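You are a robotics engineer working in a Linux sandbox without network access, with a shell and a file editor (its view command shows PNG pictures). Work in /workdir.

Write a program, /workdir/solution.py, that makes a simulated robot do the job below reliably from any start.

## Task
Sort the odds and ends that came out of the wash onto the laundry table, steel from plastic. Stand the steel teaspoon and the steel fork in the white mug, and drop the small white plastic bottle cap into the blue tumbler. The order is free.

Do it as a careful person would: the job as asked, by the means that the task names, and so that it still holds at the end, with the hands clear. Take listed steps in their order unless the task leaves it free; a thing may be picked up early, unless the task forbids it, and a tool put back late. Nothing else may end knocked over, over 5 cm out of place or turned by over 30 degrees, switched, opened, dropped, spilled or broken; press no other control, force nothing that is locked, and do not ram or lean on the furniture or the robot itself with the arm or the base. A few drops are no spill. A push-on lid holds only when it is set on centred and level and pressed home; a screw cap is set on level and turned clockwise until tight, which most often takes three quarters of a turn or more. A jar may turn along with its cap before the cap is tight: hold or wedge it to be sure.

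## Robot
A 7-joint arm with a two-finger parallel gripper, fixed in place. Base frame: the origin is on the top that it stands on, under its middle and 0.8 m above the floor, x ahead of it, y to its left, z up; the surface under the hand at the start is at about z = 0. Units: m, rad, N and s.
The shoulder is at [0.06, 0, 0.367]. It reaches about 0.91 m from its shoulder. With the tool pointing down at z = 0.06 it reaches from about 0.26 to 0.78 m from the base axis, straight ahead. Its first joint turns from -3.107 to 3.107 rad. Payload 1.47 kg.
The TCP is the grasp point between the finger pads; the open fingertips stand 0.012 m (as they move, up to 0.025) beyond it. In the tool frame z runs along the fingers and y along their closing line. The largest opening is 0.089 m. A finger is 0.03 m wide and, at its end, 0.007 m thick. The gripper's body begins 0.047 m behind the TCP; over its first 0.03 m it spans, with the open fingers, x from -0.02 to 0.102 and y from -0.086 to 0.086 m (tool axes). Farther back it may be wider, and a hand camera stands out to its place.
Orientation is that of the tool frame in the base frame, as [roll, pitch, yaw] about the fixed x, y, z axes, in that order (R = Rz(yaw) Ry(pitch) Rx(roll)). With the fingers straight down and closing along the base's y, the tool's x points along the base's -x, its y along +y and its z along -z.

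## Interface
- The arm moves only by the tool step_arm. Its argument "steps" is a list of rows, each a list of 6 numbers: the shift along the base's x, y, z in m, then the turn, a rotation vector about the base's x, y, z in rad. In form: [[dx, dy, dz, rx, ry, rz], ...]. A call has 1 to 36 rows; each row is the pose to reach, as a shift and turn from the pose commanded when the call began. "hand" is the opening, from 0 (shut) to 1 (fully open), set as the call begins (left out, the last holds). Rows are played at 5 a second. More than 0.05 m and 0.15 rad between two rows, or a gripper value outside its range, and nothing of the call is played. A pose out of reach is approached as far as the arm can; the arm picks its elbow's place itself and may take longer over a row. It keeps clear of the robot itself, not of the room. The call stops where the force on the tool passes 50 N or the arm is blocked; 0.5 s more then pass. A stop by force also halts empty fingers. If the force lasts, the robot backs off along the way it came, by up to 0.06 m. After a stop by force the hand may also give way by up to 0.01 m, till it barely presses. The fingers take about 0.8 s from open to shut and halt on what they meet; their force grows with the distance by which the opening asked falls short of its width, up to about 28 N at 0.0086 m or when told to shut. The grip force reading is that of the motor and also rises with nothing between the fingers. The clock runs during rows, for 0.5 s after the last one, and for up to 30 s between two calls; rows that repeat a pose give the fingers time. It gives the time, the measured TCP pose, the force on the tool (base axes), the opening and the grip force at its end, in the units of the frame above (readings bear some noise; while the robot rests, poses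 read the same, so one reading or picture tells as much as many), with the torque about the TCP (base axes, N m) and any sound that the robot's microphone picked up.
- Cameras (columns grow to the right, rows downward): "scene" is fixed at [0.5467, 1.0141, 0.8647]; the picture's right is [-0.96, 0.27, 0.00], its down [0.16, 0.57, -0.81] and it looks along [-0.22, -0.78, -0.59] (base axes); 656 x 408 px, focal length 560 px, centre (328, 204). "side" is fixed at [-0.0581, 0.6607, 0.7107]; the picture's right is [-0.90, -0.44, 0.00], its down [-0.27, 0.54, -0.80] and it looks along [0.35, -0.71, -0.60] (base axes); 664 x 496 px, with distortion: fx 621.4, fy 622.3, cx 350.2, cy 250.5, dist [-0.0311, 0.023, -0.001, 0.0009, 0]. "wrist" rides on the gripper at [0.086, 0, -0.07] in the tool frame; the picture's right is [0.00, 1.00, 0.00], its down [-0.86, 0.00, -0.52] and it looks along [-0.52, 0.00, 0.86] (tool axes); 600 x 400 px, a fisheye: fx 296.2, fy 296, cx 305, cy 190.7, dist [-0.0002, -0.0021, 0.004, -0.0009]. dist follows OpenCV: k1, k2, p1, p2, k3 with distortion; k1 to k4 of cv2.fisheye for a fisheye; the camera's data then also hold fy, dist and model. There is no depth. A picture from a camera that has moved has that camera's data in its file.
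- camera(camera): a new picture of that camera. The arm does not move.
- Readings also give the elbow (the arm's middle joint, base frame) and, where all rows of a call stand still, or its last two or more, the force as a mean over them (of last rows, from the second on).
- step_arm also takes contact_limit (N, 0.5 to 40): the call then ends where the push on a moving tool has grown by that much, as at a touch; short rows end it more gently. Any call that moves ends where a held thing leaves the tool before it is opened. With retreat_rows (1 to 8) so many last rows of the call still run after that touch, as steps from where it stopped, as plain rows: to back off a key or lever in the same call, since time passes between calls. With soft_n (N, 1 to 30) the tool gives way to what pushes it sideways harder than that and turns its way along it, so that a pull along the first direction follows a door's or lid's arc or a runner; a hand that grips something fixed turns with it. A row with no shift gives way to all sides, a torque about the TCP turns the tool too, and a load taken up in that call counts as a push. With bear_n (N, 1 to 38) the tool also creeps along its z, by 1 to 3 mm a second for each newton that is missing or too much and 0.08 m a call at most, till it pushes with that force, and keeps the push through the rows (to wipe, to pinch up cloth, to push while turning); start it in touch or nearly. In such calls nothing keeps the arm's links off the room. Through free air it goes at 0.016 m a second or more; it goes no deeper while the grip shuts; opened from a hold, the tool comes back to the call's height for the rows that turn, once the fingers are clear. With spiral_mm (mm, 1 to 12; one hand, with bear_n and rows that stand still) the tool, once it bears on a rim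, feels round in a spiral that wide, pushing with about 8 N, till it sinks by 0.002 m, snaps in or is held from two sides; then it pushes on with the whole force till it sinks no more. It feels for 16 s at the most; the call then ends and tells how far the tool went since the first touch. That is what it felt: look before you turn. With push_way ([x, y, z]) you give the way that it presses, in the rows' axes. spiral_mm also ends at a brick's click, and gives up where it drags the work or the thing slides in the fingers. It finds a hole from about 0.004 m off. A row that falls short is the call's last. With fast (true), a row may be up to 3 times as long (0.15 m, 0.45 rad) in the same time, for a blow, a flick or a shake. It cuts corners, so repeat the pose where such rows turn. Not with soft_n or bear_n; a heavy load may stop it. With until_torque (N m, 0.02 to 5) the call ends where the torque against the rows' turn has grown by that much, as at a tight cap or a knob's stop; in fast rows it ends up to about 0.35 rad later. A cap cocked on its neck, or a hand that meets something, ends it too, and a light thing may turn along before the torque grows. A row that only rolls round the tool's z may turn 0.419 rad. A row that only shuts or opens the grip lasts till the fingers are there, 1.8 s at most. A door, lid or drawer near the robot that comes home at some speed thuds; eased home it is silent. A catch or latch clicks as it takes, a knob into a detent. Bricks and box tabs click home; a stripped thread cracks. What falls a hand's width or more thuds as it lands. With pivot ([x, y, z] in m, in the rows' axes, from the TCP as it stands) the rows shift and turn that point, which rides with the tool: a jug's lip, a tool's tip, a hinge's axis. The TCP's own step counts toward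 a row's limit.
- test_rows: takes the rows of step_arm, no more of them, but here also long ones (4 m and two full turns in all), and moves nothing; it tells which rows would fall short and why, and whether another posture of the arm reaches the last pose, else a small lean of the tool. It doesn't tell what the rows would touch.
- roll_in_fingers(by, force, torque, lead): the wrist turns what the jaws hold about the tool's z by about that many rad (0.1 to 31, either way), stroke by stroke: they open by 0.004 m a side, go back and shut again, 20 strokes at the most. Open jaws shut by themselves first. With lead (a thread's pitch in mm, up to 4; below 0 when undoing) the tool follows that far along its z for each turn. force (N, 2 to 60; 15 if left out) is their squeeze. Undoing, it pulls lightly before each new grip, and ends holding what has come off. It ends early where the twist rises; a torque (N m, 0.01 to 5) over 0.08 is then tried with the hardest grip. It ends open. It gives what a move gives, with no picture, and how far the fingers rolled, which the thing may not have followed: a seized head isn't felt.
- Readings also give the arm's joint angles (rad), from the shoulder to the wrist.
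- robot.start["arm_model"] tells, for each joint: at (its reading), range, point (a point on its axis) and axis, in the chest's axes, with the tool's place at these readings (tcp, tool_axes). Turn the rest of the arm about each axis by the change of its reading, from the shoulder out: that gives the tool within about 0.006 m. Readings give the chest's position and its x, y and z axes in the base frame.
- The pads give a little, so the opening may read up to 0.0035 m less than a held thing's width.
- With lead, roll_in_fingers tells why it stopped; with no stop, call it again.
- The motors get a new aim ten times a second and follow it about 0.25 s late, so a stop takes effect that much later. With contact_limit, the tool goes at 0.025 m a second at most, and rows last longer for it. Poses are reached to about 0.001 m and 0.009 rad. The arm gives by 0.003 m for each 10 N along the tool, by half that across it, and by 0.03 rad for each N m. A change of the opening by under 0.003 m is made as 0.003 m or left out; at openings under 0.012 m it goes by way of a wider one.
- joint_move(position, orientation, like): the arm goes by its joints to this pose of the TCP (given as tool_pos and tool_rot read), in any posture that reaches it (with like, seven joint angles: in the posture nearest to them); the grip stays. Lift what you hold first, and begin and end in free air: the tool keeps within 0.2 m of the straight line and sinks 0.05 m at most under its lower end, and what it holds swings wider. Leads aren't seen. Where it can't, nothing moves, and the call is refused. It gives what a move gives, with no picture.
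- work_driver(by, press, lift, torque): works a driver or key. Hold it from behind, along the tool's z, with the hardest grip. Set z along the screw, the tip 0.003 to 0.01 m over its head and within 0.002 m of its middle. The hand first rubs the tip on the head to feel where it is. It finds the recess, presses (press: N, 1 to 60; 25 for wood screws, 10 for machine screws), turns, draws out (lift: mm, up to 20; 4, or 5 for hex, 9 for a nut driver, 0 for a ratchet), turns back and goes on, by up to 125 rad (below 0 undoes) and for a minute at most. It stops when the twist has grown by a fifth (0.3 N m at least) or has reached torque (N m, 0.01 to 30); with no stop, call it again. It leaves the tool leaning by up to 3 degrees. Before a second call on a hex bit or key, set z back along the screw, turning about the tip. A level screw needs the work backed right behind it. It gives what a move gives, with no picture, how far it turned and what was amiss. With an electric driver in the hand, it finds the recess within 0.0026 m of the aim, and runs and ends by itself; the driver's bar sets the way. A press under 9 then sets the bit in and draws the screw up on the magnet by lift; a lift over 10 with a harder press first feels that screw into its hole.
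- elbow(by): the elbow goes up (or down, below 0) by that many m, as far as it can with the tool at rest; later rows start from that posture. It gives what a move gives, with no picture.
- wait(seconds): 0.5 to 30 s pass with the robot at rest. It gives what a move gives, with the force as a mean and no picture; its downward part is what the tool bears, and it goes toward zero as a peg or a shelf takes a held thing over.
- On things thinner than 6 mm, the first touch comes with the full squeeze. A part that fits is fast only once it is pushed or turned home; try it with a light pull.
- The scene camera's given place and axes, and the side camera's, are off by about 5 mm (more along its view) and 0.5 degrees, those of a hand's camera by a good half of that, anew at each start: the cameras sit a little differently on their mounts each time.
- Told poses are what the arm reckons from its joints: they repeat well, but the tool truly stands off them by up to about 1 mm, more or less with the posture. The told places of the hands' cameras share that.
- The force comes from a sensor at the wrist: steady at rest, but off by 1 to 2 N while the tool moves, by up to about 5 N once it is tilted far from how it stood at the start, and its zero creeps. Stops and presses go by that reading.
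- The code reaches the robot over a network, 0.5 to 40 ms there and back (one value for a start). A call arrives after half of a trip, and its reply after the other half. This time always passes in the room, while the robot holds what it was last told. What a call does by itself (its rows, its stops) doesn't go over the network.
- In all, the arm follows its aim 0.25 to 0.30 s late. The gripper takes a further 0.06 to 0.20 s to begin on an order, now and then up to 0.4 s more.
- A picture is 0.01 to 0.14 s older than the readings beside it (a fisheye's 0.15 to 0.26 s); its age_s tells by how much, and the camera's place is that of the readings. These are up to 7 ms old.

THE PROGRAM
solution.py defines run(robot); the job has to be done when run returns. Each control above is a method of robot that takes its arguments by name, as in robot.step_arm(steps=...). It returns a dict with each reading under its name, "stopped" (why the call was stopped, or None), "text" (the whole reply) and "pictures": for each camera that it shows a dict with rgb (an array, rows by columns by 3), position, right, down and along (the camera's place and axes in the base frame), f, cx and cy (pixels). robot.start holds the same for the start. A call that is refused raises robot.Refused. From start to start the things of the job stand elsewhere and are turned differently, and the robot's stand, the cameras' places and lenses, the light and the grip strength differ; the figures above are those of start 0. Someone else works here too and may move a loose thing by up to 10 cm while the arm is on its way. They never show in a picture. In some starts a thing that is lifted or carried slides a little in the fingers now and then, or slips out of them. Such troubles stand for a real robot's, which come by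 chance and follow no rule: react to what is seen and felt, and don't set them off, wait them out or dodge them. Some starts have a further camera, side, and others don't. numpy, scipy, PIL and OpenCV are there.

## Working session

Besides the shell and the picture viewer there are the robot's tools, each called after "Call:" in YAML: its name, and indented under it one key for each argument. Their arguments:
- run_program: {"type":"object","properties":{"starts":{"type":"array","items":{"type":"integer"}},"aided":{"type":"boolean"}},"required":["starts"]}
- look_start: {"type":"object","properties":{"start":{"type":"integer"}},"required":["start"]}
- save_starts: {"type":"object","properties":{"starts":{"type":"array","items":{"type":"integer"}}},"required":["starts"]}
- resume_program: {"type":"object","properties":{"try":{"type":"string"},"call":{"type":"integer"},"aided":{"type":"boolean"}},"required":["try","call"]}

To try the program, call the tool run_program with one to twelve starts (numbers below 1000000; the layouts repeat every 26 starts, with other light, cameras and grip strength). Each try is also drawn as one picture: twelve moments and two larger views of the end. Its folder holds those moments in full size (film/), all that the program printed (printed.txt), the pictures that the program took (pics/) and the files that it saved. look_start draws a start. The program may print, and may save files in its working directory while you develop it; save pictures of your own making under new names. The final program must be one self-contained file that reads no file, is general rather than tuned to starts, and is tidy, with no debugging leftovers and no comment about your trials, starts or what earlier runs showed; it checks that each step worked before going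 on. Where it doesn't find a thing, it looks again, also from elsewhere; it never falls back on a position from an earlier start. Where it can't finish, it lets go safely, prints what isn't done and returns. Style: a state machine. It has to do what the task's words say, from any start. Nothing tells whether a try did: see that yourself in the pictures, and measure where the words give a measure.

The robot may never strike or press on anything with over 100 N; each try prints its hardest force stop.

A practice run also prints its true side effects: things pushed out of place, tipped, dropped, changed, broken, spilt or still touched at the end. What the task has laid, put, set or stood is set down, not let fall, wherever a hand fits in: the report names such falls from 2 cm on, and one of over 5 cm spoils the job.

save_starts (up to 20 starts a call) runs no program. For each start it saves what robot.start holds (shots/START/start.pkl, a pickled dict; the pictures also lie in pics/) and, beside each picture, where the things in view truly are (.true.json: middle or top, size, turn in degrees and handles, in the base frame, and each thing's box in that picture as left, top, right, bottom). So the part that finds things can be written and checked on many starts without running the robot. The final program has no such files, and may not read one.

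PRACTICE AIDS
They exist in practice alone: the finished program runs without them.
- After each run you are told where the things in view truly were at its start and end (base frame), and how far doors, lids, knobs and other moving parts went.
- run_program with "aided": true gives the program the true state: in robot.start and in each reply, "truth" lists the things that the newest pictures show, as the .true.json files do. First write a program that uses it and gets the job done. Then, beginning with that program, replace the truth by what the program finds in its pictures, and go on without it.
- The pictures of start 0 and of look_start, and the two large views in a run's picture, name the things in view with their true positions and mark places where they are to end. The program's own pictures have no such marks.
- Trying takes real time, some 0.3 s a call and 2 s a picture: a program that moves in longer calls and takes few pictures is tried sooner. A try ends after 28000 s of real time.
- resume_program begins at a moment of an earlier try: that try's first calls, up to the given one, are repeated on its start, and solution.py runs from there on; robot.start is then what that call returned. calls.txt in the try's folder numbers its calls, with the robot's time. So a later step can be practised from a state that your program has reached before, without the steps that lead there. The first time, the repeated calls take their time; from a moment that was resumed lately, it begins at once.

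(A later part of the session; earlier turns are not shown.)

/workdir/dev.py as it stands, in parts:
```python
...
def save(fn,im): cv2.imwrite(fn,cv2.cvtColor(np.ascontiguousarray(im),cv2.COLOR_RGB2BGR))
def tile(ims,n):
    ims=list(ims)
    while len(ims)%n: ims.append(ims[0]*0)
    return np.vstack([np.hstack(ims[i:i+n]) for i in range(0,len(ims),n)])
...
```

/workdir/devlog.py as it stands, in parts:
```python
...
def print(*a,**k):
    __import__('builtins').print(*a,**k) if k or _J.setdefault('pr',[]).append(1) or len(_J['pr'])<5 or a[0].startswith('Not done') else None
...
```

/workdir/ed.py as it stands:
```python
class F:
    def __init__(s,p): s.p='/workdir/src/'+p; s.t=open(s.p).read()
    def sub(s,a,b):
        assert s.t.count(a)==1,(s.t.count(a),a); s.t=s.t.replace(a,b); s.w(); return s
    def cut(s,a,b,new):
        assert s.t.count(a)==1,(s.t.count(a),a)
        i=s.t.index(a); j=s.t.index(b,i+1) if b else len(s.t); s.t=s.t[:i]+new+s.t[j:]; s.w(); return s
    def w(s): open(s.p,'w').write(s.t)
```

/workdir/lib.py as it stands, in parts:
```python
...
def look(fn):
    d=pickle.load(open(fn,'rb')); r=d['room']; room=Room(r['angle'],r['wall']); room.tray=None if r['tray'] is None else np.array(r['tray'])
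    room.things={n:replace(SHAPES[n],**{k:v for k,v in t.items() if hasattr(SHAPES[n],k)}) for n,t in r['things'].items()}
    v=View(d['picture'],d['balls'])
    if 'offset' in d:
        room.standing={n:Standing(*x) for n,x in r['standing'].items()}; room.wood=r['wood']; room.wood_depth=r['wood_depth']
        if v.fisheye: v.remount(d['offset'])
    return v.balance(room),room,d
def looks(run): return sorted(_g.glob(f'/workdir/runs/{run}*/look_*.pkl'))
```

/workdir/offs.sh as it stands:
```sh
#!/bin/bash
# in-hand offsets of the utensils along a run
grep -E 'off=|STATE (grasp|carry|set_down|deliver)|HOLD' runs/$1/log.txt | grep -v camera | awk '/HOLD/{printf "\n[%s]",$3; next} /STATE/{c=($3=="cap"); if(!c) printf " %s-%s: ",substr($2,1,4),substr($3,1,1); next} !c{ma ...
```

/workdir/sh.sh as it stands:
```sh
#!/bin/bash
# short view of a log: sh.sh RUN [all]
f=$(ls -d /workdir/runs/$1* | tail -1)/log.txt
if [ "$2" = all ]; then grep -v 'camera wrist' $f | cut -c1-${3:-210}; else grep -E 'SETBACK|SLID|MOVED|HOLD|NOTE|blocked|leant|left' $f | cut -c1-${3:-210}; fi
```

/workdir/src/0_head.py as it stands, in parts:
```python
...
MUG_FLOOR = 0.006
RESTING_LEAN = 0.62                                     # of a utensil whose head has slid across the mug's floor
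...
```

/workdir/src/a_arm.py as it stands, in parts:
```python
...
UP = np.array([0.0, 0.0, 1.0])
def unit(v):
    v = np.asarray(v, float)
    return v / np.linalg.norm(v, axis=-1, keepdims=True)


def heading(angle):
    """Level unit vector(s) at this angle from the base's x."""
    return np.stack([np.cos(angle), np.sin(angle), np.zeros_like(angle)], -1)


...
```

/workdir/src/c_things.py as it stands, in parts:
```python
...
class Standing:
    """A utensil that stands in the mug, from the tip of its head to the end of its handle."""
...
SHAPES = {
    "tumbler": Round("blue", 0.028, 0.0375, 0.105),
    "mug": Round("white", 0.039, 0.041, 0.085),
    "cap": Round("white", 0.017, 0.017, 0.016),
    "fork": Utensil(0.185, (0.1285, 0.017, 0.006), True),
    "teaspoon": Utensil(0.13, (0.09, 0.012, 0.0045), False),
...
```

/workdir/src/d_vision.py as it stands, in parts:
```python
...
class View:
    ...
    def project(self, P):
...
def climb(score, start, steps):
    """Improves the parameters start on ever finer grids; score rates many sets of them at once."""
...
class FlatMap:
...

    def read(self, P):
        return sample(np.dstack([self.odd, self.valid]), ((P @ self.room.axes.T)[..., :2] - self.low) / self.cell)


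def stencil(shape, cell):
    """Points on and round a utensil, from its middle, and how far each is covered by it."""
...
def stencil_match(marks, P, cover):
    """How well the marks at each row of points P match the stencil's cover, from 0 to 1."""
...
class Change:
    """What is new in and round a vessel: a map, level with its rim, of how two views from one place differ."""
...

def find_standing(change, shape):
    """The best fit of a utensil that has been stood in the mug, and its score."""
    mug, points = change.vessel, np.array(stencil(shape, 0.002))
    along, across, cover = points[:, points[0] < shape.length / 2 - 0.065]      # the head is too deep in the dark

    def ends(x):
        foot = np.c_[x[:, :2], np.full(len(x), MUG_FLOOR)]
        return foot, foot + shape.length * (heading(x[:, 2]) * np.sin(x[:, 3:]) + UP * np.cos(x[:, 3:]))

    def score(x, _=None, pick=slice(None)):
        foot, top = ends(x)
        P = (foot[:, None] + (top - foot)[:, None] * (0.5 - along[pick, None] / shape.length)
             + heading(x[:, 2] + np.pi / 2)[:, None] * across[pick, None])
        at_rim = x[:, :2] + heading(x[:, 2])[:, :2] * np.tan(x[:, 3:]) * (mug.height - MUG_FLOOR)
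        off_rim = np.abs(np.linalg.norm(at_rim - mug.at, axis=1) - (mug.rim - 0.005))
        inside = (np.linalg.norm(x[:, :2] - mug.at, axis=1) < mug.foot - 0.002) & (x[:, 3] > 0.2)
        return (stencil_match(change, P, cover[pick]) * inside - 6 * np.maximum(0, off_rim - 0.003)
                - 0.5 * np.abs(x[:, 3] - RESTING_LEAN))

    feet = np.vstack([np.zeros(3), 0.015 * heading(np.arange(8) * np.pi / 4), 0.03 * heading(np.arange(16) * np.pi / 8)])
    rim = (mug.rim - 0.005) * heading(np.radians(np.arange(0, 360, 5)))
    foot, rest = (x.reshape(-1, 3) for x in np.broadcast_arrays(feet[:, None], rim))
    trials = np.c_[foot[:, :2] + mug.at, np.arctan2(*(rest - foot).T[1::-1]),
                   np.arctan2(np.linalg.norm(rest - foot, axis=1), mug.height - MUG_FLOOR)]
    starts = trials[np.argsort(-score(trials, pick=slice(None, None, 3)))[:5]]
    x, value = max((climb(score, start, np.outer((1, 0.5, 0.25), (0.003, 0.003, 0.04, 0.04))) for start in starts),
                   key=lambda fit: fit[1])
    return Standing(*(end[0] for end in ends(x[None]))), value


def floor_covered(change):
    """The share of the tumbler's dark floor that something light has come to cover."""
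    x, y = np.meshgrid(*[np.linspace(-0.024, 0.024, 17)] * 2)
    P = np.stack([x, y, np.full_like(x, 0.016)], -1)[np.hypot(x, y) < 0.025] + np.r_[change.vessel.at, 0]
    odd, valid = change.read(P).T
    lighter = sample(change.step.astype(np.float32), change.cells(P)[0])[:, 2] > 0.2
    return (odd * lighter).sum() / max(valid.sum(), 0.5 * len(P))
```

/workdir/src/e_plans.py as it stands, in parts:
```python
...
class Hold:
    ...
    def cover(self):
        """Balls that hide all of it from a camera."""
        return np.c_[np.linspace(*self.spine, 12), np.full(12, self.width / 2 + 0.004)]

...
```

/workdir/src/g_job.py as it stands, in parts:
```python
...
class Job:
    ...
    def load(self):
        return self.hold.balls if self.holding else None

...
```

```bash
cd /workdir; for s in 14 15 16 17 18 19; do echo "== $s"; ./sh.sh 025_start$s s 150 | grep -E 'SETBACK|NOTE|HOLD' | sed -E 's/ w=.*//; s/; the comm.*//' | uniq | head -16 | cut -c1-120; done
```

```text
== 14
   NOTE floor 0.53
   HOLD pitch 0B
   NOTE standing fork 0.80 lean 32 true lean 39 z 0.077 d=[-5.6383 -0.1147  7.2108]
   HOLD pitch 10B
SETBACK teaspoon deliver it slipped out of the fingers
   NOTE standing spoon 0.38 lean 35 true lean 31 z 0.061 d=[-3.0185 -3.0777 -1.9073]
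SETBACK teaspoon verify it is not to be seen in the mug
   NOTE standing fork 0.76 lean 24 true lean 36 z 0.08 d=[-7.8774  1.8169 10.1724]
SETBACK teaspoon inspect the teaspoon is not where it was
   NOTE standing spoon 0.22 lean 36 true lean 31 z 0.061 d=[-15.978  -15.2404  -2.1837]
SETBACK teaspoon verify it is not to be seen in the mug
   NOTE standing fork 0.76 lean 24 true lean 36 z 0.08 d=[-7.6956  1.9712 10.5517]
SETBACK teaspoon inspect the teaspoon is not where it was
   NOTE standing spoon 0.16 lean 35 true lean 31 z 0.061 d=[-16.8721  -0.6423  -1.7905]
SETBACK teaspoon verify it is not to be seen in the mug
   NOTE standing spoon 0.14 lean 35 true lean 31 z 0.061 d=[ -3.6216 -20.6982  -1.8577]
== 15
SETBACK cap carry the arm did not arrive: the held thing left the tool
SETBACK cap search the arm did not arrive: the held thing left the tool
   NOTE floor 0.00
SETBACK cap verify it is not to be seen in the tumbler
   NOTE floor 0.54
   HOLD pitch 0B
SETBACK fork grasp the jaws shut to 0.0000 m, not to 0.0170 m
   HOLD pitch -10A
   NOTE standing fork 0.76 lean 26 true lean 39 z 0.077 d=[ 7.3489 -4.0225 11.984 ]
   HOLD pitch -30B
SETBACK teaspoon grasp the jaws shut to 0.0000 m, not to 0.0120 m
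   NOTE standing fork 0.77 lean 31 true lean 39 z 0.077 d=[ 5.1605 -2.4409  7.9795]
   HOLD pitch -30B
SETBACK teaspoon grasp the jaws shut to 0.0000 m, not to 0.0120 m
SETBACK teaspoon recover the hand did not arrive: out of reach
   NOTE standing fork 0.75 lean 26 true lean 39 z 0.077 d=[ 7.2562 -3.6019 12.3884]
== 16
   NOTE floor 0.50
   HOLD pitch -10A
   NOTE standing fork 0.76 lean 24 true lean 39 z 0.077 d=[ -0.7272 -10.765   13.5517]
   HOLD pitch 10B
SETBACK teaspoon deliver it slipped out of the fingers
   NOTE standing spoon 0.49 lean 34 true lean 30 z 0.062 d=[ -5.6115 -28.2208  -2.1382]
== 17
   NOTE floor 0.53
   HOLD pitch 10A
SETBACK fork grasp the jaws shut to 0.0000 m, not to 0.0170 m
   HOLD pitch 10A
   NOTE standing fork 0.72 lean 36 true lean 33 z 0.084 d=[-0.5009 -3.5048 -2.7311]
   HOLD pitch 0B
   NOTE standing fork 0.70 lean 36 true lean 33 z 0.084 d=[-0.3644 -3.9238 -2.7311]
   HOLD pitch 0B
   NOTE standing spoon 0.42 lean 36 true lean 32 z 0.06 d=[ -7.5058 -17.6877  -1.1089]
SETBACK teaspoon verify it is not to be seen in the mug
   NOTE standing spoon 0.39 lean 36 true lean 32 z 0.06 d=[ -6.6545 -15.6561  -1.1089]
SETBACK teaspoon verify it is not to be seen in the mug
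   NOTE standing spoon 0.51 lean 22 true lean 32 z 0.06 d=[24.4219 -8.7558  6.2556]
== 18
   NOTE floor 0.52
   HOLD pitch 0B
SETBACK fork grasp the hand did not arrive: stopped in row 4: the held thing left the tool
   HOLD pitch 0B
SETBACK fork grasp the hand did not arrive: stopped in row 5: the held thing left the tool
   HOLD pitch 10B
SETBACK fork grasp something is in the way
   HOLD pitch 10B
   NOTE standing fork 0.70 lean 35 true lean 39 z 0.077 d=[-2.1172 -4.4061  4.4183]
   HOLD pitch 0B
   NOTE standing spoon 0.43 lean 31 true lean 33 z 0.06 d=[ -7.0473 -20.6911   1.5578]
SETBACK teaspoon verify it is not to be seen in the mug
   NOTE standing spoon 0.45 lean 35 true lean 33 z 0.06 d=[17.6038 -4.3329 -0.9638]
== 19
   NOTE floor 0.57
   HOLD pitch 0A
SETBACK fork grasp the hand did not arrive: stopped in row 9: the held thing left the tool
   HOLD pitch 0A
   NOTE standing fork 0.78 lean 35 true lean 39 z 0.077 d=[ 0.4081 -3.7987  4.4991]
   HOLD pitch 0B
SETBACK teaspoon carry the arm did not arrive: the held thing left the tool
   NOTE standing spoon 0.71 lean 37 true lean -37 z 0.061 d=[ 3.9028 -3.9919 -2.8454]
```

```bash
cd /workdir; for r in 14 15 16 17 18 19; do echo "== $r"; ./offs.sh 025_start$r 330 | grep -v '^$' | sed -E 's/[0-9]+\(z/(/g'; done
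```

```text
== 14
[0B] gras-f: (14 0,-0)  carr-f: (15 1,-1) (17 1,-1) (18 2,-1) (20 1,-1) (23 2,-0) (26 1,-1) (29 0,-1) (27 0,-0)  deli-f: (18 0,-0) (16 1,-1)T (16 7,8) 
[10B] gras-t: (14 2,-1)  carr-t: (19 1,-1) (24 2,-1) (24 2,-1) (25 2,-1) (25 1,-1) (24 1,-2) (23 0,-1)  deli-t: (13 1,-3) (11 1,2)T 
== 15
[0B] gras-f: 
[-10A] gras-f: (14 0,1)  carr-f: (26 -0,1) (28 -0,1) (31 -0,1) (30 -0,1)  deli-f: (20 -2,6) (19 -2,5)T (19 -14,8) 
[-30B] gras-t: 
[-30B] gras-t: 
[-30B] gras-t: 
[-30B] gras-t: 
[-30B] gras-t: 
[-45A] gras-t: (14 -0,-0)  set_-t: (16 -0,-0) (15 -0,-0) (4 -0,-0) (3 -0,-1)T (3 -1,-0) 
[0B] gras-t: (14 2,0)  carr-t: (18 1,-0) (20 2,0) (25 2,-1) (23 2,-0)  deli-t: (13 2,-0) (12 2,-0)T (12 6,6) 
== 16
[-10A] gras-f: (14 -0,0)  carr-f: (23 -0,-0) (25 -0,1)  deli-f: (15 -0,0) (13 0,0)T (14 -8,6) 
[10B] gras-t: (14 2,1)  carr-t: (15 1,0) (18 1,0) (19 1,1) (22 1,0) (25 1,0) (23 1,0)  deli-t: (13 1,-2) (11 2,2)LEFT 
== 17
[10A] gras-f: 
[10A] gras-f: (14 -1,1)  carr-f: (20 -1,1) (29 -1,0) (29 -1,0) (29 -1,0) (28 -1,1)  deli-f: (18 -1,0) (17 -1,0)T (17 -5,10) 
[0B] gras-t: (14 -0,-0)  set_-t: (17 -0,-0) (15 0,-0) (4 0,-0) (3 0,-0)T (3 0,1) 
[0B] gras-t: (14 -1,-0)  carr-t: (18 -1,-0) (24 -0,-0) (23 -1,-0) (26 -0,-0) (23 -1,-1)  deli-t: (14 -0,-1) (12 -1,-0)T (12 5,16) 
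== 18
[0B] gras-f: (7 -28,44)LEFT 
[0B] gras-f: (8 -23,55)LEFT 
[10B] gras-f: 
[10B] gras-f: (14 -0,1)  carr-f: (16 0,2) (19 -0,2) (19 -1,2) (20 -1,2) (25 0,2) (21 -0,2)  deli-f: (12 2,3) (11 2,3)T (11 11,22) 
[0B] gras-t: (14 1,0)  carr-t: (18 1,-0) (24 1,0) (24 1,-0) (26 1,0) (23 1,-0)  deli-t: (13 1,0) (12 1,-0)T (12 5,6) 
== 19
[0A] gras-f: (12 1,93)LEFT 
[0A] gras-f: (14 -0,0)  carr-f: (17 0,0) (29 0,3) (29 -0,3) (28 0,3)  deli-f: (18 -0,4) (17 0,3)T (17 -9,9) 
[0B] gras-t: (14 1,-1)  carr-t: (20 0,0) (22 0,0) (28 137,95)LEFT 
```

```bash
cd /workdir; f() { grep -v -E 'ROUTE|camera|joint_move' | sed -E 's/ m=\[[^]]*\]//; s/ +/ /g; s/\| (tumb|mug|\*tumb|\*mug)[^|]*//g; s/ \[[-0-9. ]*\] wall.*//' | cut -c1-170; }; ./sh.sh 025_start15 all 400 | sed -n '/STATE approach teaspoon/,$p' | f | grep -v STATE | head -36; echo; ./sh.sh 025_start18 all 400 | sed -n '/STATE approach fork/,$p' | f | grep -v -E 'STATE|OBS' | head -44
```

```text
 218 step_arm 0.3707865168539326 cl= t=317.7 p=[0.2613 0.0584 0.1479] f=[ 0.7 -0.1 0.6] w=0.0331 g=0.1 
 OBS mug 0.86 e=3 d=0.4 ears1 | *teas 0.87 e=3 d=1.1 dy=0 0.5s
 HOLD pitch -30B w=0.0120 shift=True spine=[-0.0466 -0. 0.0581 0.066 -0. -0.0069]
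 224 step_arm cl=3.5 t=331.4 p=[0.192 0.0773 0.0355] f=[ 0.8 -0.3 0.7] w=0.0329 g=0.0 
 225 step_arm cl=2.5 t=332.7 p=[0.1921 0.0778 0.0305] f=[ 0.8 -0.3 0.5] w=0.0329 g=0.1 
 226 step_arm cl= t=334.1 p=[0.1921 0.0779 0.0296] f=[ 0.9 -0.4 0.5] w=0.0329 g=0.1 
 227 step_arm cl= t=335.4 p=[0.1921 0.0779 0.0292] f=[ 0.6 -0.3 2.9] w=0.0329 g=0.2 
 228 step_arm 0.0 cl= t=336.6 p=[0.1932 0.0792 0.0309] f=[ 1.9 0. 11.7] w=0.0 g=22.4 
SETBACK teaspoon grasp the jaws shut to 0.0000 m, not to 0.0120 m
 MOVED teaspoon [0.192, 0.074, 0.002] -> [0.187, 0.078, 0.002] 75.0 0
 229 step_arm 0.3707865168539326 cl= t=338.6 p=[0.1932 0.0792 0.0312] f=[ 0.8 -0.4 0.4] w=0.0329 g=0.0 
 230 step_arm cl= t=341.4 p=[0.2271 0.122 0.1444] f=[ 1.1 -0.4 0.2] w=0.0329 g=0.1 
 OBS mug 0.86 e=3 d=0.4 ears1 | *teas 0.81 e=4 d=0.6 dy=-0 0.8s
 OBS *mug 0.86 e=4 d=0.4 ears1 | teas 0.81 e=4 d=0.6 dy=-0 0.8s
 OBS *mug 0.86 e=4 d=0.5 ears1 | teas 0.81 e=4 d=0.6 dy=-0 0.6s
 NOTE standing fork 0.77 lean 31 true lean 39 z 0.077 d=[ 5.1605 -2.4409 7.9795]
 OBS mug 0.86 e=4 d=0.5 ears1 | *teas 0.89 e=3 d=0.8 dy=0 0.6s
 247 step_arm 0.3707865168539326 cl= t=363.2 p=[0.2403 0.1039 0.1527] f=[ 0.9 -0.4 0.3] w=0.0329 g=0.1 
 OBS mug 0.86 e=4 d=0.4 ears1 | *teas 0.89 e=3 d=1.0 dy=0 0.5s
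 HOLD pitch -30B w=0.0120 shift=True spine=[-0.0466 0. 0.0581 0.066 -0. -0.0069]
 253 step_arm cl=3.5 t=376.9 p=[0.1873 0.0815 0.0361] f=[ 1. -0.4 0.5] w=0.0329 g=0.1 
 254 step_arm cl=2.5 t=378.5 p=[0.1875 0.082 0.0301] f=[ 0.9 -0.6 0.4] w=0.0329 g=0.0 
 255 step_arm cl= t=379.8 p=[0.1875 0.0821 0.0289] f=[ 1. -0.5 0.5] w=0.0329 g=0.1 
 256 step_arm cl= t=381.2 p=[0.1875 0.0821 0.0289] f=[ 1. -0.4 0.5] w=0.0329 g=0.0 
 257 step_arm cl= t=382.6 p=[0.1874 0.0821 0.0288] f=[ 0.5 -0.6 4.2] w=0.0329 g=0.3 
 258 step_arm 0.0 cl= t=384.1 p=[0.1887 0.0836 0.0308] f=[ 2.5 0.4 13.7] w=0.0 g=22.3 
SETBACK teaspoon grasp the jaws shut to 0.0000 m, not to 0.0120 m
 MOVED teaspoon [0.187, 0.078, 0.002] -> [0.183, 0.082, 0.002] 71.0 0
 259 step_arm 0.3707865168539326 cl= t=386.1 p=[0.1887 0.0836 0.0312] f=[ 0.8 -0.3 0.3] w=0.0329 g=0.1 
 260 step_arm cl= t=388.9 p=[0.2267 0.1218 0.1435] f=[ 0.8 -0.4 0.5] w=0.0329 g=0.0 
SETBACK teaspoon recover the hand did not arrive: out of reach
 OBS mug 0.86 e=4 d=0.4 ears1 | *teas 0.83 e=4 d=1.3 dy=0 0.6s
 OBS *mug 0.86 e=4 d=0.4 ears1 | teas 0.83 e=4 d=1.3 dy=0 0.5s
 OBS *mug 0.86 e=4 d=0.4 ears1 | teas 0.83 e=4 d=1.3 dy=0 0.6s
 NOTE standing fork 0.75 lean 26 true lean 39 z 0.077 d=[ 7.2562 -3.6019 12.3884]
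 OBS mug 0.86 e=4 d=0.4 ears1 | *teas 0.85 e=3 d=1.1 dy=0 0.6s

 51 step_arm 0.3707865168539326 cl= t=79.2 p=[0.2866 0.0076 0.1554] f=[0.6 0.5 0.3] w=0.0333 g=0.0 
 HOLD pitch 0B w=0.0170 shift=False spine=[-0.067 0. 0.0228 0.118 0. 0.0228]
 58 step_arm cl=3.5 t=95.4 p=[0.2142 0.0406 0.0325] f=[0.2 0.2 0.4] w=0.0333 g=0.1 
 59 step_arm cl=2.5 t=96.9 p=[0.2153 0.0405 0.0257] f=[0.5 0.3 0.2] w=0.0333 g=0.0 
 60 step_arm cl= t=98.2 p=[0.2152 0.0407 0.0246] f=[0.4 0.4 1.1] w=0.0333 g=0.1 
 61 step_arm cl= t=99.5 p=[0.2151 0.0407 0.0246] f=[0.2 0.4 3.7] w=0.0333 g=0.0 
 62 step_arm 0.0 cl= t=100.8 p=[0.2147 0.04 0.0252] f=[-0.2 0.2 5.8] w=0.014 g=26.0 
 63 step_arm cl= t=102.2 p=[0.2442 0.0459 0.0685] f=[ 0.2 -0.3 -0.2] w=0.0 g=20.9 LEFT off=[-27.5 9.4 43.7] SLID
SETBACK fork grasp the hand did not arrive: stopped in row 4: the held thing left the tool; the commanded pose is now the measured one
 75 step_arm 0.3707865168539326 cl= t=119.4 p=[0.2876 0.0092 0.1557] f=[0.3 0.2 0.2] w=0.0328 g=0.0 
 HOLD pitch 0B w=0.0170 shift=False spine=[-0.089 0. 0.0228 0.096 -0. 0.0228]
 81 step_arm cl=3.5 t=134.6 p=[0.2373 0.0372 0.0315] f=[0. 0.1 0.4] w=0.0328 g=0.0 
 82 step_arm cl=2.5 t=136.1 p=[0.2367 0.038 0.0261] f=[ 0.2 -0.1 0.2] w=0.0328 g=0.0 
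 83 step_arm cl= t=137.4 p=[0.2369 0.0379 0.0254] f=[0.1 0.2 0.3] w=0.0328 g=0.0 
 84 step_arm cl= t=138.8 p=[0.2368 0.0378 0.0249] f=[0.1 0.1 3. ] w=0.0328 g=0.1 
 85 step_arm 0.0 cl= t=139.9 p=[0.2367 0.038 0.0253] f=[0.1 0.9 3.4] w=0.014 g=25.7 
 86 step_arm cl= t=141.3 p=[0.2773 0.0437 0.0802] f=[ 0.7 -0.2 0. ] w=0.0 g=21.4 LEFT off=[-23.1 10.5 55.3] SLID
SETBACK fork grasp the hand did not arrive: stopped in row 5: the held thing left the tool; the commanded pose is now the measured one
 100 step_arm 0.3707865168539326 cl= t=161.8 p=[0.3038 0.0113 0.155 ] f=[0.6 0.5 0. ] w=0.0328 g=0.1 
 HOLD pitch 10B w=0.0170 shift=False spine=[-0.0856 0. 0.0103 0.0966 0. 0.0425]
 105 step_arm cl=3.5 t=171.0 p=[0.2472 0.0416 0.1 ] f=[0.9 0. 0.2] w=0.0328 g=0.2 out of reach, approached as far as the arm can: row 6 (row 6: the arm can't take that po
 106 step_arm cl=2.5 t=171.9 p=[0.2472 0.0414 0.1004] f=[0.6 0. 0.2] w=0.0328 g=0.0 out of reach, approached as far as the arm can: row 2 (row 2: the arm would meet the r
SETBACK fork grasp something is in the way
 107 step_arm 0.3707865168539326 cl= t=172.7 p=[0.2472 0.0415 0.1004] f=[0.7 0. 0.2] w=0.0328 g=0.0 
 108 step_arm cl= t=174.0 p=[0.2477 0.04 0.145 ] f=[-0.1 0.5 0. ] w=0.0328 g=0.2 
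 119 step_arm 0.3707865168539326 cl= t=187.6 p=[0.2578 0.0922 0.1554] f=[ 0.4 -0.1 0.4] w=0.0328 g=0.0 
 HOLD pitch 10B w=0.0170 shift=False spine=[-0.0964 0. 0.0084 0.0858 0. 0.0406]
 124 step_arm cl=3.5 t=198.8 p=[0.2579 0.0379 0.0342] f=[-0.1 -0.1 0.2] w=0.0328 g=0.1 
 125 step_arm cl=2.5 t=200.4 p=[0.2575 0.0378 0.0278] f=[ 0.4 -0.2 0.2] w=0.0328 g=0.0 
 126 step_arm cl= t=201.7 p=[0.2573 0.0378 0.0271] f=[0.3 0. 0.4] w=0.0328 g=0.0 
 127 step_arm cl= t=203.0 p=[0.2573 0.0377 0.027 ] f=[ 0.4 -0.1 3.5] w=0.0328 g=0.3 
 128 step_arm 0.0 cl= t=204.5 p=[0.257 0.0376 0.0275] f=[ 0.3 -0.1 3.8] w=0.014 g=25.6 
 129 step_arm cl= t=207.2 p=[0.2581 0.037 0.1442] f=[ 0.1 -0.2 -0.6] w=0.014 g=25.7 off=[-0.3 0.3 1.1]
 142 step_arm cl=3.5 t=224.9 p=[ 0.4903 -0.0645 0.1152] f=[-0.5 -0.1 0.1] w=0.014 g=25.7 off=[ 2.2 -0.1 3.2]
 143 step_arm cl=2.5 t=227.2 p=[ 0.4903 -0.0644 0.1052] f=[-0.3 -0.3 0.5] w=0.014 g=26.0 TOUCH off=[ 2.2 -0.4 3.3]
 144 step_arm 0.3707865168539326 cl= t=228.3 p=[ 0.4903 -0.0644 0.1052] f=[-0.4 -0.2 0.5] w=0.0328 g=0.1 off=[10.9 -7.5 22.1] SLID
 146 step_arm cl= t=231.8 p=[ 0.4908 -0.0639 0.2144] f=[-0.3 0.4 0.2] w=0.0328 g=0.0 
 NOTE standing fork 0.70 lean 35 true lean 39 z 0.077 d=[-2.1172 -4.4061 4.4183]
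 160 step_arm 0.3707865168539326 cl= t=249.1 p=[0.3584 0.0573 0.1553] f=[0.4 0.4 0.1] w=0.0328 g=0.1 
 HOLD pitch 0B w=0.0120 shift=False spine=[-0.018 0. 0.0228 0.112 -0. 0.0228]
 164 step_arm cl=3.5 t=263.6 p=[0.3408 0.0675 0.0317] f=[ 0.3 0.2 -0.3] w=0.0328 g=0.1 
 165 step_arm cl=2.5 t=265.1 p=[0.3412 0.0661 0.0259] f=[0.3 0.2 0.1] w=0.0328 g=0.1 
 166 step_arm cl= t=266.4 p=[0.341 0.0661 0.0259] f=[0.2 0.2 0. ] w=0.0328 g=0.0 
 167 step_arm cl= t=267.7 p=[0.3411 0.0661 0.025 ] f=[0.2 0.2 0.5] w=0.0328 g=0.1 
```

```bash
cd /workdir; cat t15.py; grep -n -B8 'standing spoon' runs/025_start1{4,5,6,7,8}/log.txt | grep -E 'camera wrist|standing spoon' | cut -c1-70 | awk '!s[substr($0,1,18)]++ || 1' | head -12
```

```text
# verify views: rod fit overlay.  t15.py RUN...
from lib import *
import sys
ims=[]
for run in sys.argv[1:]:
    before={}
    for fn in looks(run):
        d=pickle.load(open(fn,'rb'))
        if d['state'] not in('aim','verify'): continue
        v,room,d=look(fn); n=d['name']
        if n not in GOALS or GOALS[n] not in room.things: continue
        ves=room.things[GOALS[n]]
        if d['state']=='aim': before[n]=v,ves; continue
        ch=Change(v,ves,*before[n]); tr=d['truth'].get(n); im=v.rgb.copy()
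        if n=='cap': sc=floor_covered(ch); print(fn[5:],'floor %.2f'%sc,tr and tr['centre'])
        else:
            s,sc=find_standing(ch,SHAPES[n]); print(fn[5:],n,'%.2f lean %.0f'%(sc,np.degrees(np.arccos(unit(s.top-s.foot)[2]))),tr and (90-tr['tilt'],((s.top+s.foot)/2-tr['centre'])*1000))
            for p in v.project(np.linspace(s.foot,s.top,8)): cv2.circle(im,tuple(p.round().astype(int)),1,(255,0,0),-1)
        c=v.project(ves.middle).round().astype(int); im=cv2.copyMakeBorder(im,130,130,130,130,0)[c[1]:c[1]+260,c[0]:c[0]+260].copy()
        cv2.putText(im,fn[9:-4].replace('/look','')+' %.2f'%sc,(3,14),0,0.45,(255,255,0),1)
        ims+=[im,np.dstack([cv2.resize(ch.layers[...,0]*255,(260,260))]*3).astype(np.uint8)]
save('pics/a.png',tile(ims[:24],6))
runs/025_start14/log.txt-150-  121 camera wrist cl= t=199.9 p=[ 0.4362
runs/025_start14/log.txt:152:   NOTE standing spoon 0.38 lean 35 true 
runs/025_start14/log.txt-249-  207 camera wrist cl= t=310.0 p=[ 0.3905
runs/025_start14/log.txt:251:   NOTE standing spoon 0.22 lean 36 true 
runs/025_start14/log.txt-348-  293 camera wrist cl= t=420.7 p=[ 0.3901
runs/025_start14/log.txt:350:   NOTE standing spoon 0.16 lean 35 true 
runs/025_start14/log.txt-411-  350 camera wrist cl= t=492.7 p=[ 0.3901
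runs/025_start14/log.txt:413:   NOTE standing spoon 0.14 lean 35 true 
runs/025_start14/log.txt-465-  398 camera wrist cl= t=551.7 p=[ 0.3902
runs/025_start14/log.txt:467:   NOTE standing spoon 0.18 lean 36 true 
runs/025_start14/log.txt-528-  455 camera wrist cl= t=619.4 p=[ 0.3894
runs/025_start14/log.txt:530:   NOTE standing spoon 0.14 lean 35 true 
```

```bash
cd /workdir; cat > t17.py <<'EOF'
# first spoon verification of each run: before, after, change.  t17.py RUN...
from lib import *
import sys
ims=[]
def crop(v,ves,s=None):
    im=(255*(v.rgb/255.)**0.65).astype(np.uint8)
    if s is not None:
        for p in v.project(np.linspace(s.foot,s.top,5)): cv2.circle(im,tuple(p.round().astype(int)),1,(255,0,0),-1)
    c=v.project(ves.landmark).round().astype(int); return cv2.resize(cv2.copyMakeBorder(im,110,110,110,110,0)[c[1]:c[1]+220,c[0]:c[0]+220],(300,300),interpolation=cv2.INTER_CUBIC)
for run in sys.argv[1:]:
    before=None; prev=None
    for fn in looks(run):
        d=pickle.load(open(fn,'rb'))
        if d['name']!='teaspoon' or d['state'] not in('aim','verify'): prev=d['state']; continue
        v,room,d=look(fn); ves=room.things['mug']
        if d['state']=='aim':
            if prev!='aim': before=v,ves
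            prev='aim'; continue
        ch=Change(v,ves,*before); s,sc=find_standing(ch,SHAPES['teaspoon']); print(fn,sc)
        ims+=[crop(*before),crop(v,ves,s),np.dstack([cv2.resize(ch.layers[60:260,60:260,0]*255,(300,300))]*3).astype(np.uint8)]; break
save('pics/a.png',tile(ims[:18],6))
EOF
python t17.py 025_start1{4,5,6,7,8,9}
```

```text
/workdir/runs/025_start14/look_121.pkl 0.3830740295814872
/workdir/runs/025_start15/look_432.pkl 0.4926980781766087
/workdir/runs/025_start16/look_119.pkl 0.4879998479628576
/workdir/runs/025_start17/look_188.pkl 0.44495758414988396
/workdir/runs/025_start18/look_192.pkl 0.42718066044903735
/workdir/runs/025_start19/look_133.pkl 0.7105754058317564
```

View /workdir/pics/a.png

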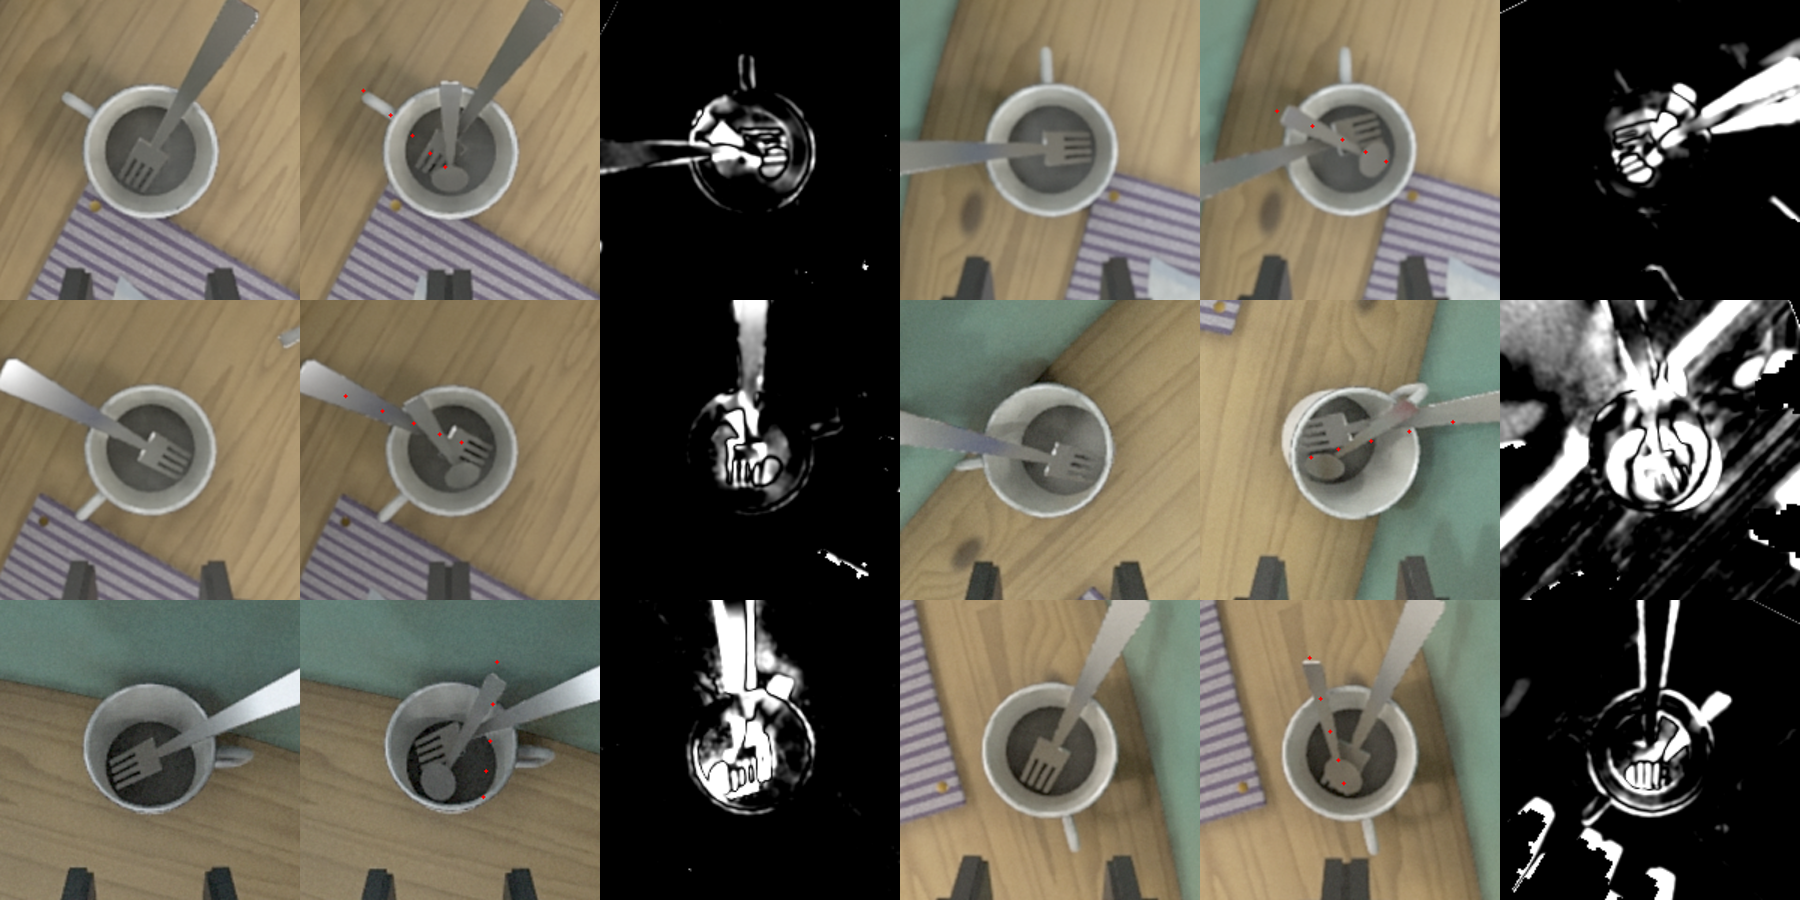

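```bash
cd /workdir; cat > p1.py <<'EOF'
from ed import F
F('d_vision.py').sub('''    def read(self, P):
        cells, free = self.cells(P)
''','''    def strike_out(self, P):
        """Leaves what lies round these points out of further matches."""
        for cell in self.cells(P)[0].round().astype(int).tolist():
            cv2.circle(self.layers, cell, 3, (0, 0), -1)

    def read(self, P):
        cells, free = self.cells(P)
''').cut('def find_standing(','def floor_covered','''def find_standing(change, shape):
    """The best fit of a utensil that has been stood in the mug, and its score. What it explains is struck out."""
    mug, (along, across, cover) = change.vessel, stencil(shape, 0.002)

    def ends(x):
        foot = np.c_[x[:, :2], np.full(len(x), MUG_FLOOR)]
        return foot, foot + shape.length * (heading(x[:, 2]) * np.sin(x[:, 3:]) + UP * np.cos(x[:, 3:]))

    def points(x, pick):
        foot, top = ends(x)
        return (foot[:, None] + (top - foot)[:, None] * (0.5 - along[pick, None] / shape.length)
                + heading(x[:, 2] + np.pi / 2)[:, None] * across[pick, None])

    def score(x, _=None, pick=slice(None)):
        at_rim = x[:, :2] + heading(x[:, 2])[:, :2] * np.tan(x[:, 3:]) * (mug.height - MUG_FLOOR)
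        off_rim = np.abs(np.linalg.norm(at_rim - mug.at, axis=1) - (mug.rim - 0.007))
        inside = (np.linalg.norm(x[:, :2] - mug.at, axis=1) < mug.foot - 0.002) & (x[:, 3] > 0.2)
        return (stencil_match(change, points(x, pick), cover[pick]) * inside - 6 * np.maximum(0, off_rim - 0.005)
                - 0.3 * np.abs(x[:, 3] - RESTING_LEAN))

    feet = np.vstack([0.018 * heading(np.arange(12) * np.pi / 6), 0.031 * heading(np.arange(32) * np.pi / 16)])
    rim = (mug.rim - 0.006) * heading(np.radians(np.arange(0, 360, 5)))
    foot, rest = (x.reshape(-1, 3) for x in np.broadcast_arrays(feet[:, None], rim))
    trials = np.c_[foot[:, :2] + mug.at, np.arctan2(*(rest - foot).T[1::-1]),
                   np.arctan2(np.linalg.norm(rest - foot, axis=1), mug.height - MUG_FLOOR)]
    starts = trials[np.argsort(-score(trials, pick=slice(None, None, 3)))[:8]]
    x, value = max((climb(score, start, np.outer((1, 0.5, 0.25), (0.003, 0.003, 0.04, 0.04))) for start in starts),
                   key=lambda fit: fit[1])
    change.strike_out(points(x[None], cover > 0.5)[0])
    return Standing(*(end[0] for end in ends(x[None]))), value


''')
EOF
python p1.py; cat > t17.py <<'EOF'
# all mug verifications against the empty mug.  t17.py RUN...
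from lib import *
import sys
ims=[]
def crop(v,ves,ss=()):
    im=(255*(v.rgb/255.)**0.65).astype(np.uint8)
    for s,c in zip(ss,((255,0,0),(0,255,0))):
        for p in v.project(np.linspace(s.foot,s.top,5)): cv2.circle(im,tuple(p.round().astype(int)),1,c,-1)
    c=v.project(ves.landmark).round().astype(int); return cv2.resize(cv2.copyMakeBorder(im,110,110,110,110,0)[c[1]:c[1]+220,c[0]:c[0]+220],(240,240),interpolation=cv2.INTER_CUBIC)
for run in sys.argv[1:]:
    before=None; done=set()
    for fn in looks(run):
        d=pickle.load(open(fn,'rb'))
        if d['name'] not in('fork','teaspoon') or d['state'] not in('aim','verify') or 'mug' not in d['room']['things']: continue
        v,room,d=look(fn); ves=room.things['mug']
        inside=tuple(n for n in('fork','teaspoon') if n in d['truth'] and d['truth'][n]['centre'][2]>0.04)
        if d['state']=='aim' and not inside: before=v,ves; continue
        if before is None or np.linalg.norm(v.position-before[0].position)>0.004 or inside in done: continue
        done.add(inside); ch=Change(v,ves,*before); m=ch.layers[60:260,60:260,0].copy(); out=f'{fn[14:-4]} {"+".join(x[0] for x in inside):3s}'; ss=[]
        for n in (('teaspoon','fork') if inside==('teaspoon',) else ('fork','teaspoon')):
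            s,sc=find_standing(ch,SHAPES[n]); ss.append(s); tr=d['truth'].get(n)
            out+=f' | {n[0]} {sc:.2f}'+(f" lean {np.degrees(np.arccos(unit(s.top-s.foot)[2])):.0f}/{abs(90-tr['tilt'])} d={np.linalg.norm((s.top+s.foot)/2-tr['centre'])*1000:.0f}" if n in inside else ' (no)')
        print(out); ims+=[crop(v,ves,ss),np.dstack([cv2.resize(m*255,(240,240))]*3).astype(np.uint8)]
save('pics/a.png',tile(ims[:24],6))
EOF
python t17.py 025_start1{4,5,6,7,8,9} 021_start1 018_start{0,1} 019_start{2,3,4,5,6,7} 020_start{8,9,10,11,12,13,31}
```

```text
025_start14/look_082 f   | f 0.56 lean 13/39 d=28 | t 0.52 (no)
025_start14/look_121 f+t | f 0.51 lean 35/36 d=12 | t 0.55 lean 35/31 d=20
025_start15/look_210 f   | f 0.55 lean 35/39 d=7 | t 0.49 (no)
025_start16/look_080 f   | f 0.58 lean 36/39 d=7 | t 0.58 (no)
025_start16/look_119 f+t | f 0.54 lean 35/38 d=12 | t 0.44 lean 29/30 d=28
025_start17/look_109 f   | f 0.51 lean 40/33 d=7 | t 0.63 (no)
025_start18/look_152 f   | f 0.59 lean 36/39 d=5 | t 0.48 (no)
025_start18/look_192 f+t | f 0.55 lean 35/36 d=5 | t 0.51 lean 24/33 d=18
025_start19/look_109 f   | f 0.55 lean 36/39 d=5 | t 0.57 (no)
025_start19/look_133 f+t | f 0.49 lean 36/39 d=11 | t 0.49 lean 35/37 d=10
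021_start1/look_068 t   | t 0.59 lean 38/37 d=8 | f 0.32 (no)
021_start1/look_134 f+t | f 0.45 lean 36/13 d=17 | t 0.55 lean 30/37 d=22
018_start0/look_132 t   | t 0.51 lean 21/28 d=13 | f 0.26 (no)
018_start0/look_192 f+t | f 0.53 lean 36/38 d=8 | t 0.45 lean 30/36 d=16
018_start1/look_078 t   | t 0.57 lean 36/36 d=1 | f 0.38 (no)
019_start2/look_085 t   | t 0.51 lean 34/35 d=10 | f 0.29 (no)
019_start2/look_124 f+t | f 0.56 lean 35/38 d=7 | t 0.52 lean 36/36 d=12
019_start3/look_113 t   | t 0.51 lean 39/34 d=6 | f 0.37 (no)
019_start3/look_157 f+t | f 0.49 lean 36/39 d=5 | t 0.55 lean 24/31 d=34
019_start4/look_084 t   | t 0.51 lean 23/34 d=40 | f 0.31 (no)
019_start5/look_071     | f 0.19 (no) | t 0.11 (no)
019_start5/look_112 t   | t 0.50 lean 12/36 d=26 | f 0.32 (no)
019_start5/look_249 f+t | f 0.52 lean 36/39 d=8 | t 0.50 lean 35/29 d=34
019_start6/look_142 t   | t 0.57 lean 40/39 d=3 | f 0.34 (no)
019_start6/look_183 f+t | f 0.50 lean 38/38 d=2 | t 0.61 lean 35/32 d=33
019_start7/look_113 t   | t 0.51 lean 12/35 d=24 | f 0.31 (no)
019_start7/look_184 f+t | f 0.52 lean 30/37 d=14 | t 0.46 lean 22/35 d=21
020_start8/look_081 t   | t 0.52 lean 12/24 d=13 | f 0.27 (no)
020_start8/look_119 f+t | f 0.33 lean 30/0 d=24 | t 0.50 lean 21/24 d=11
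020_start9/look_079 t   | t 0.60 lean 37/39 d=7 | f 0.29 (no)
020_start9/look_120 f+t | f 0.52 lean 32/27 d=8 | t 0.52 lean 36/39 d=10
020_start10/look_180 f   | f 0.53 lean 36/39 d=6 | t 0.60 (no)
020_start10/look_218 f+t | f 0.50 lean 36/37 d=13 | t 0.48 lean 34/35 d=24
020_start11/look_113 t   | t 0.51 lean 27/34 d=10 | f 0.34 (no)
020_start11/look_151 f+t | f 0.49 lean 39/37 d=7 | t 0.55 lean 43/36 d=12
020_start12/look_115 t   | t 0.52 lean 24/34 d=14 | f 0.25 (no)
020_start12/look_228 f+t | f 0.50 lean 29/36 d=14 | t 0.45 lean 35/0 d=61
020_start13/look_101 t   | t 0.55 lean 25/33 d=13 | f 0.36 (no)
020_start13/look_140 f+t | f 0.55 lean 38/37 d=5 | t 0.59 lean 23/36 d=22
020_start31/look_101 t   | t 0.58 lean 32/33 d=3 | f 0.28 (no)
020_start31/look_141 f+t | f 0.54 lean 40/38 d=6 | t 0.57 lean 35/35 d=34
```

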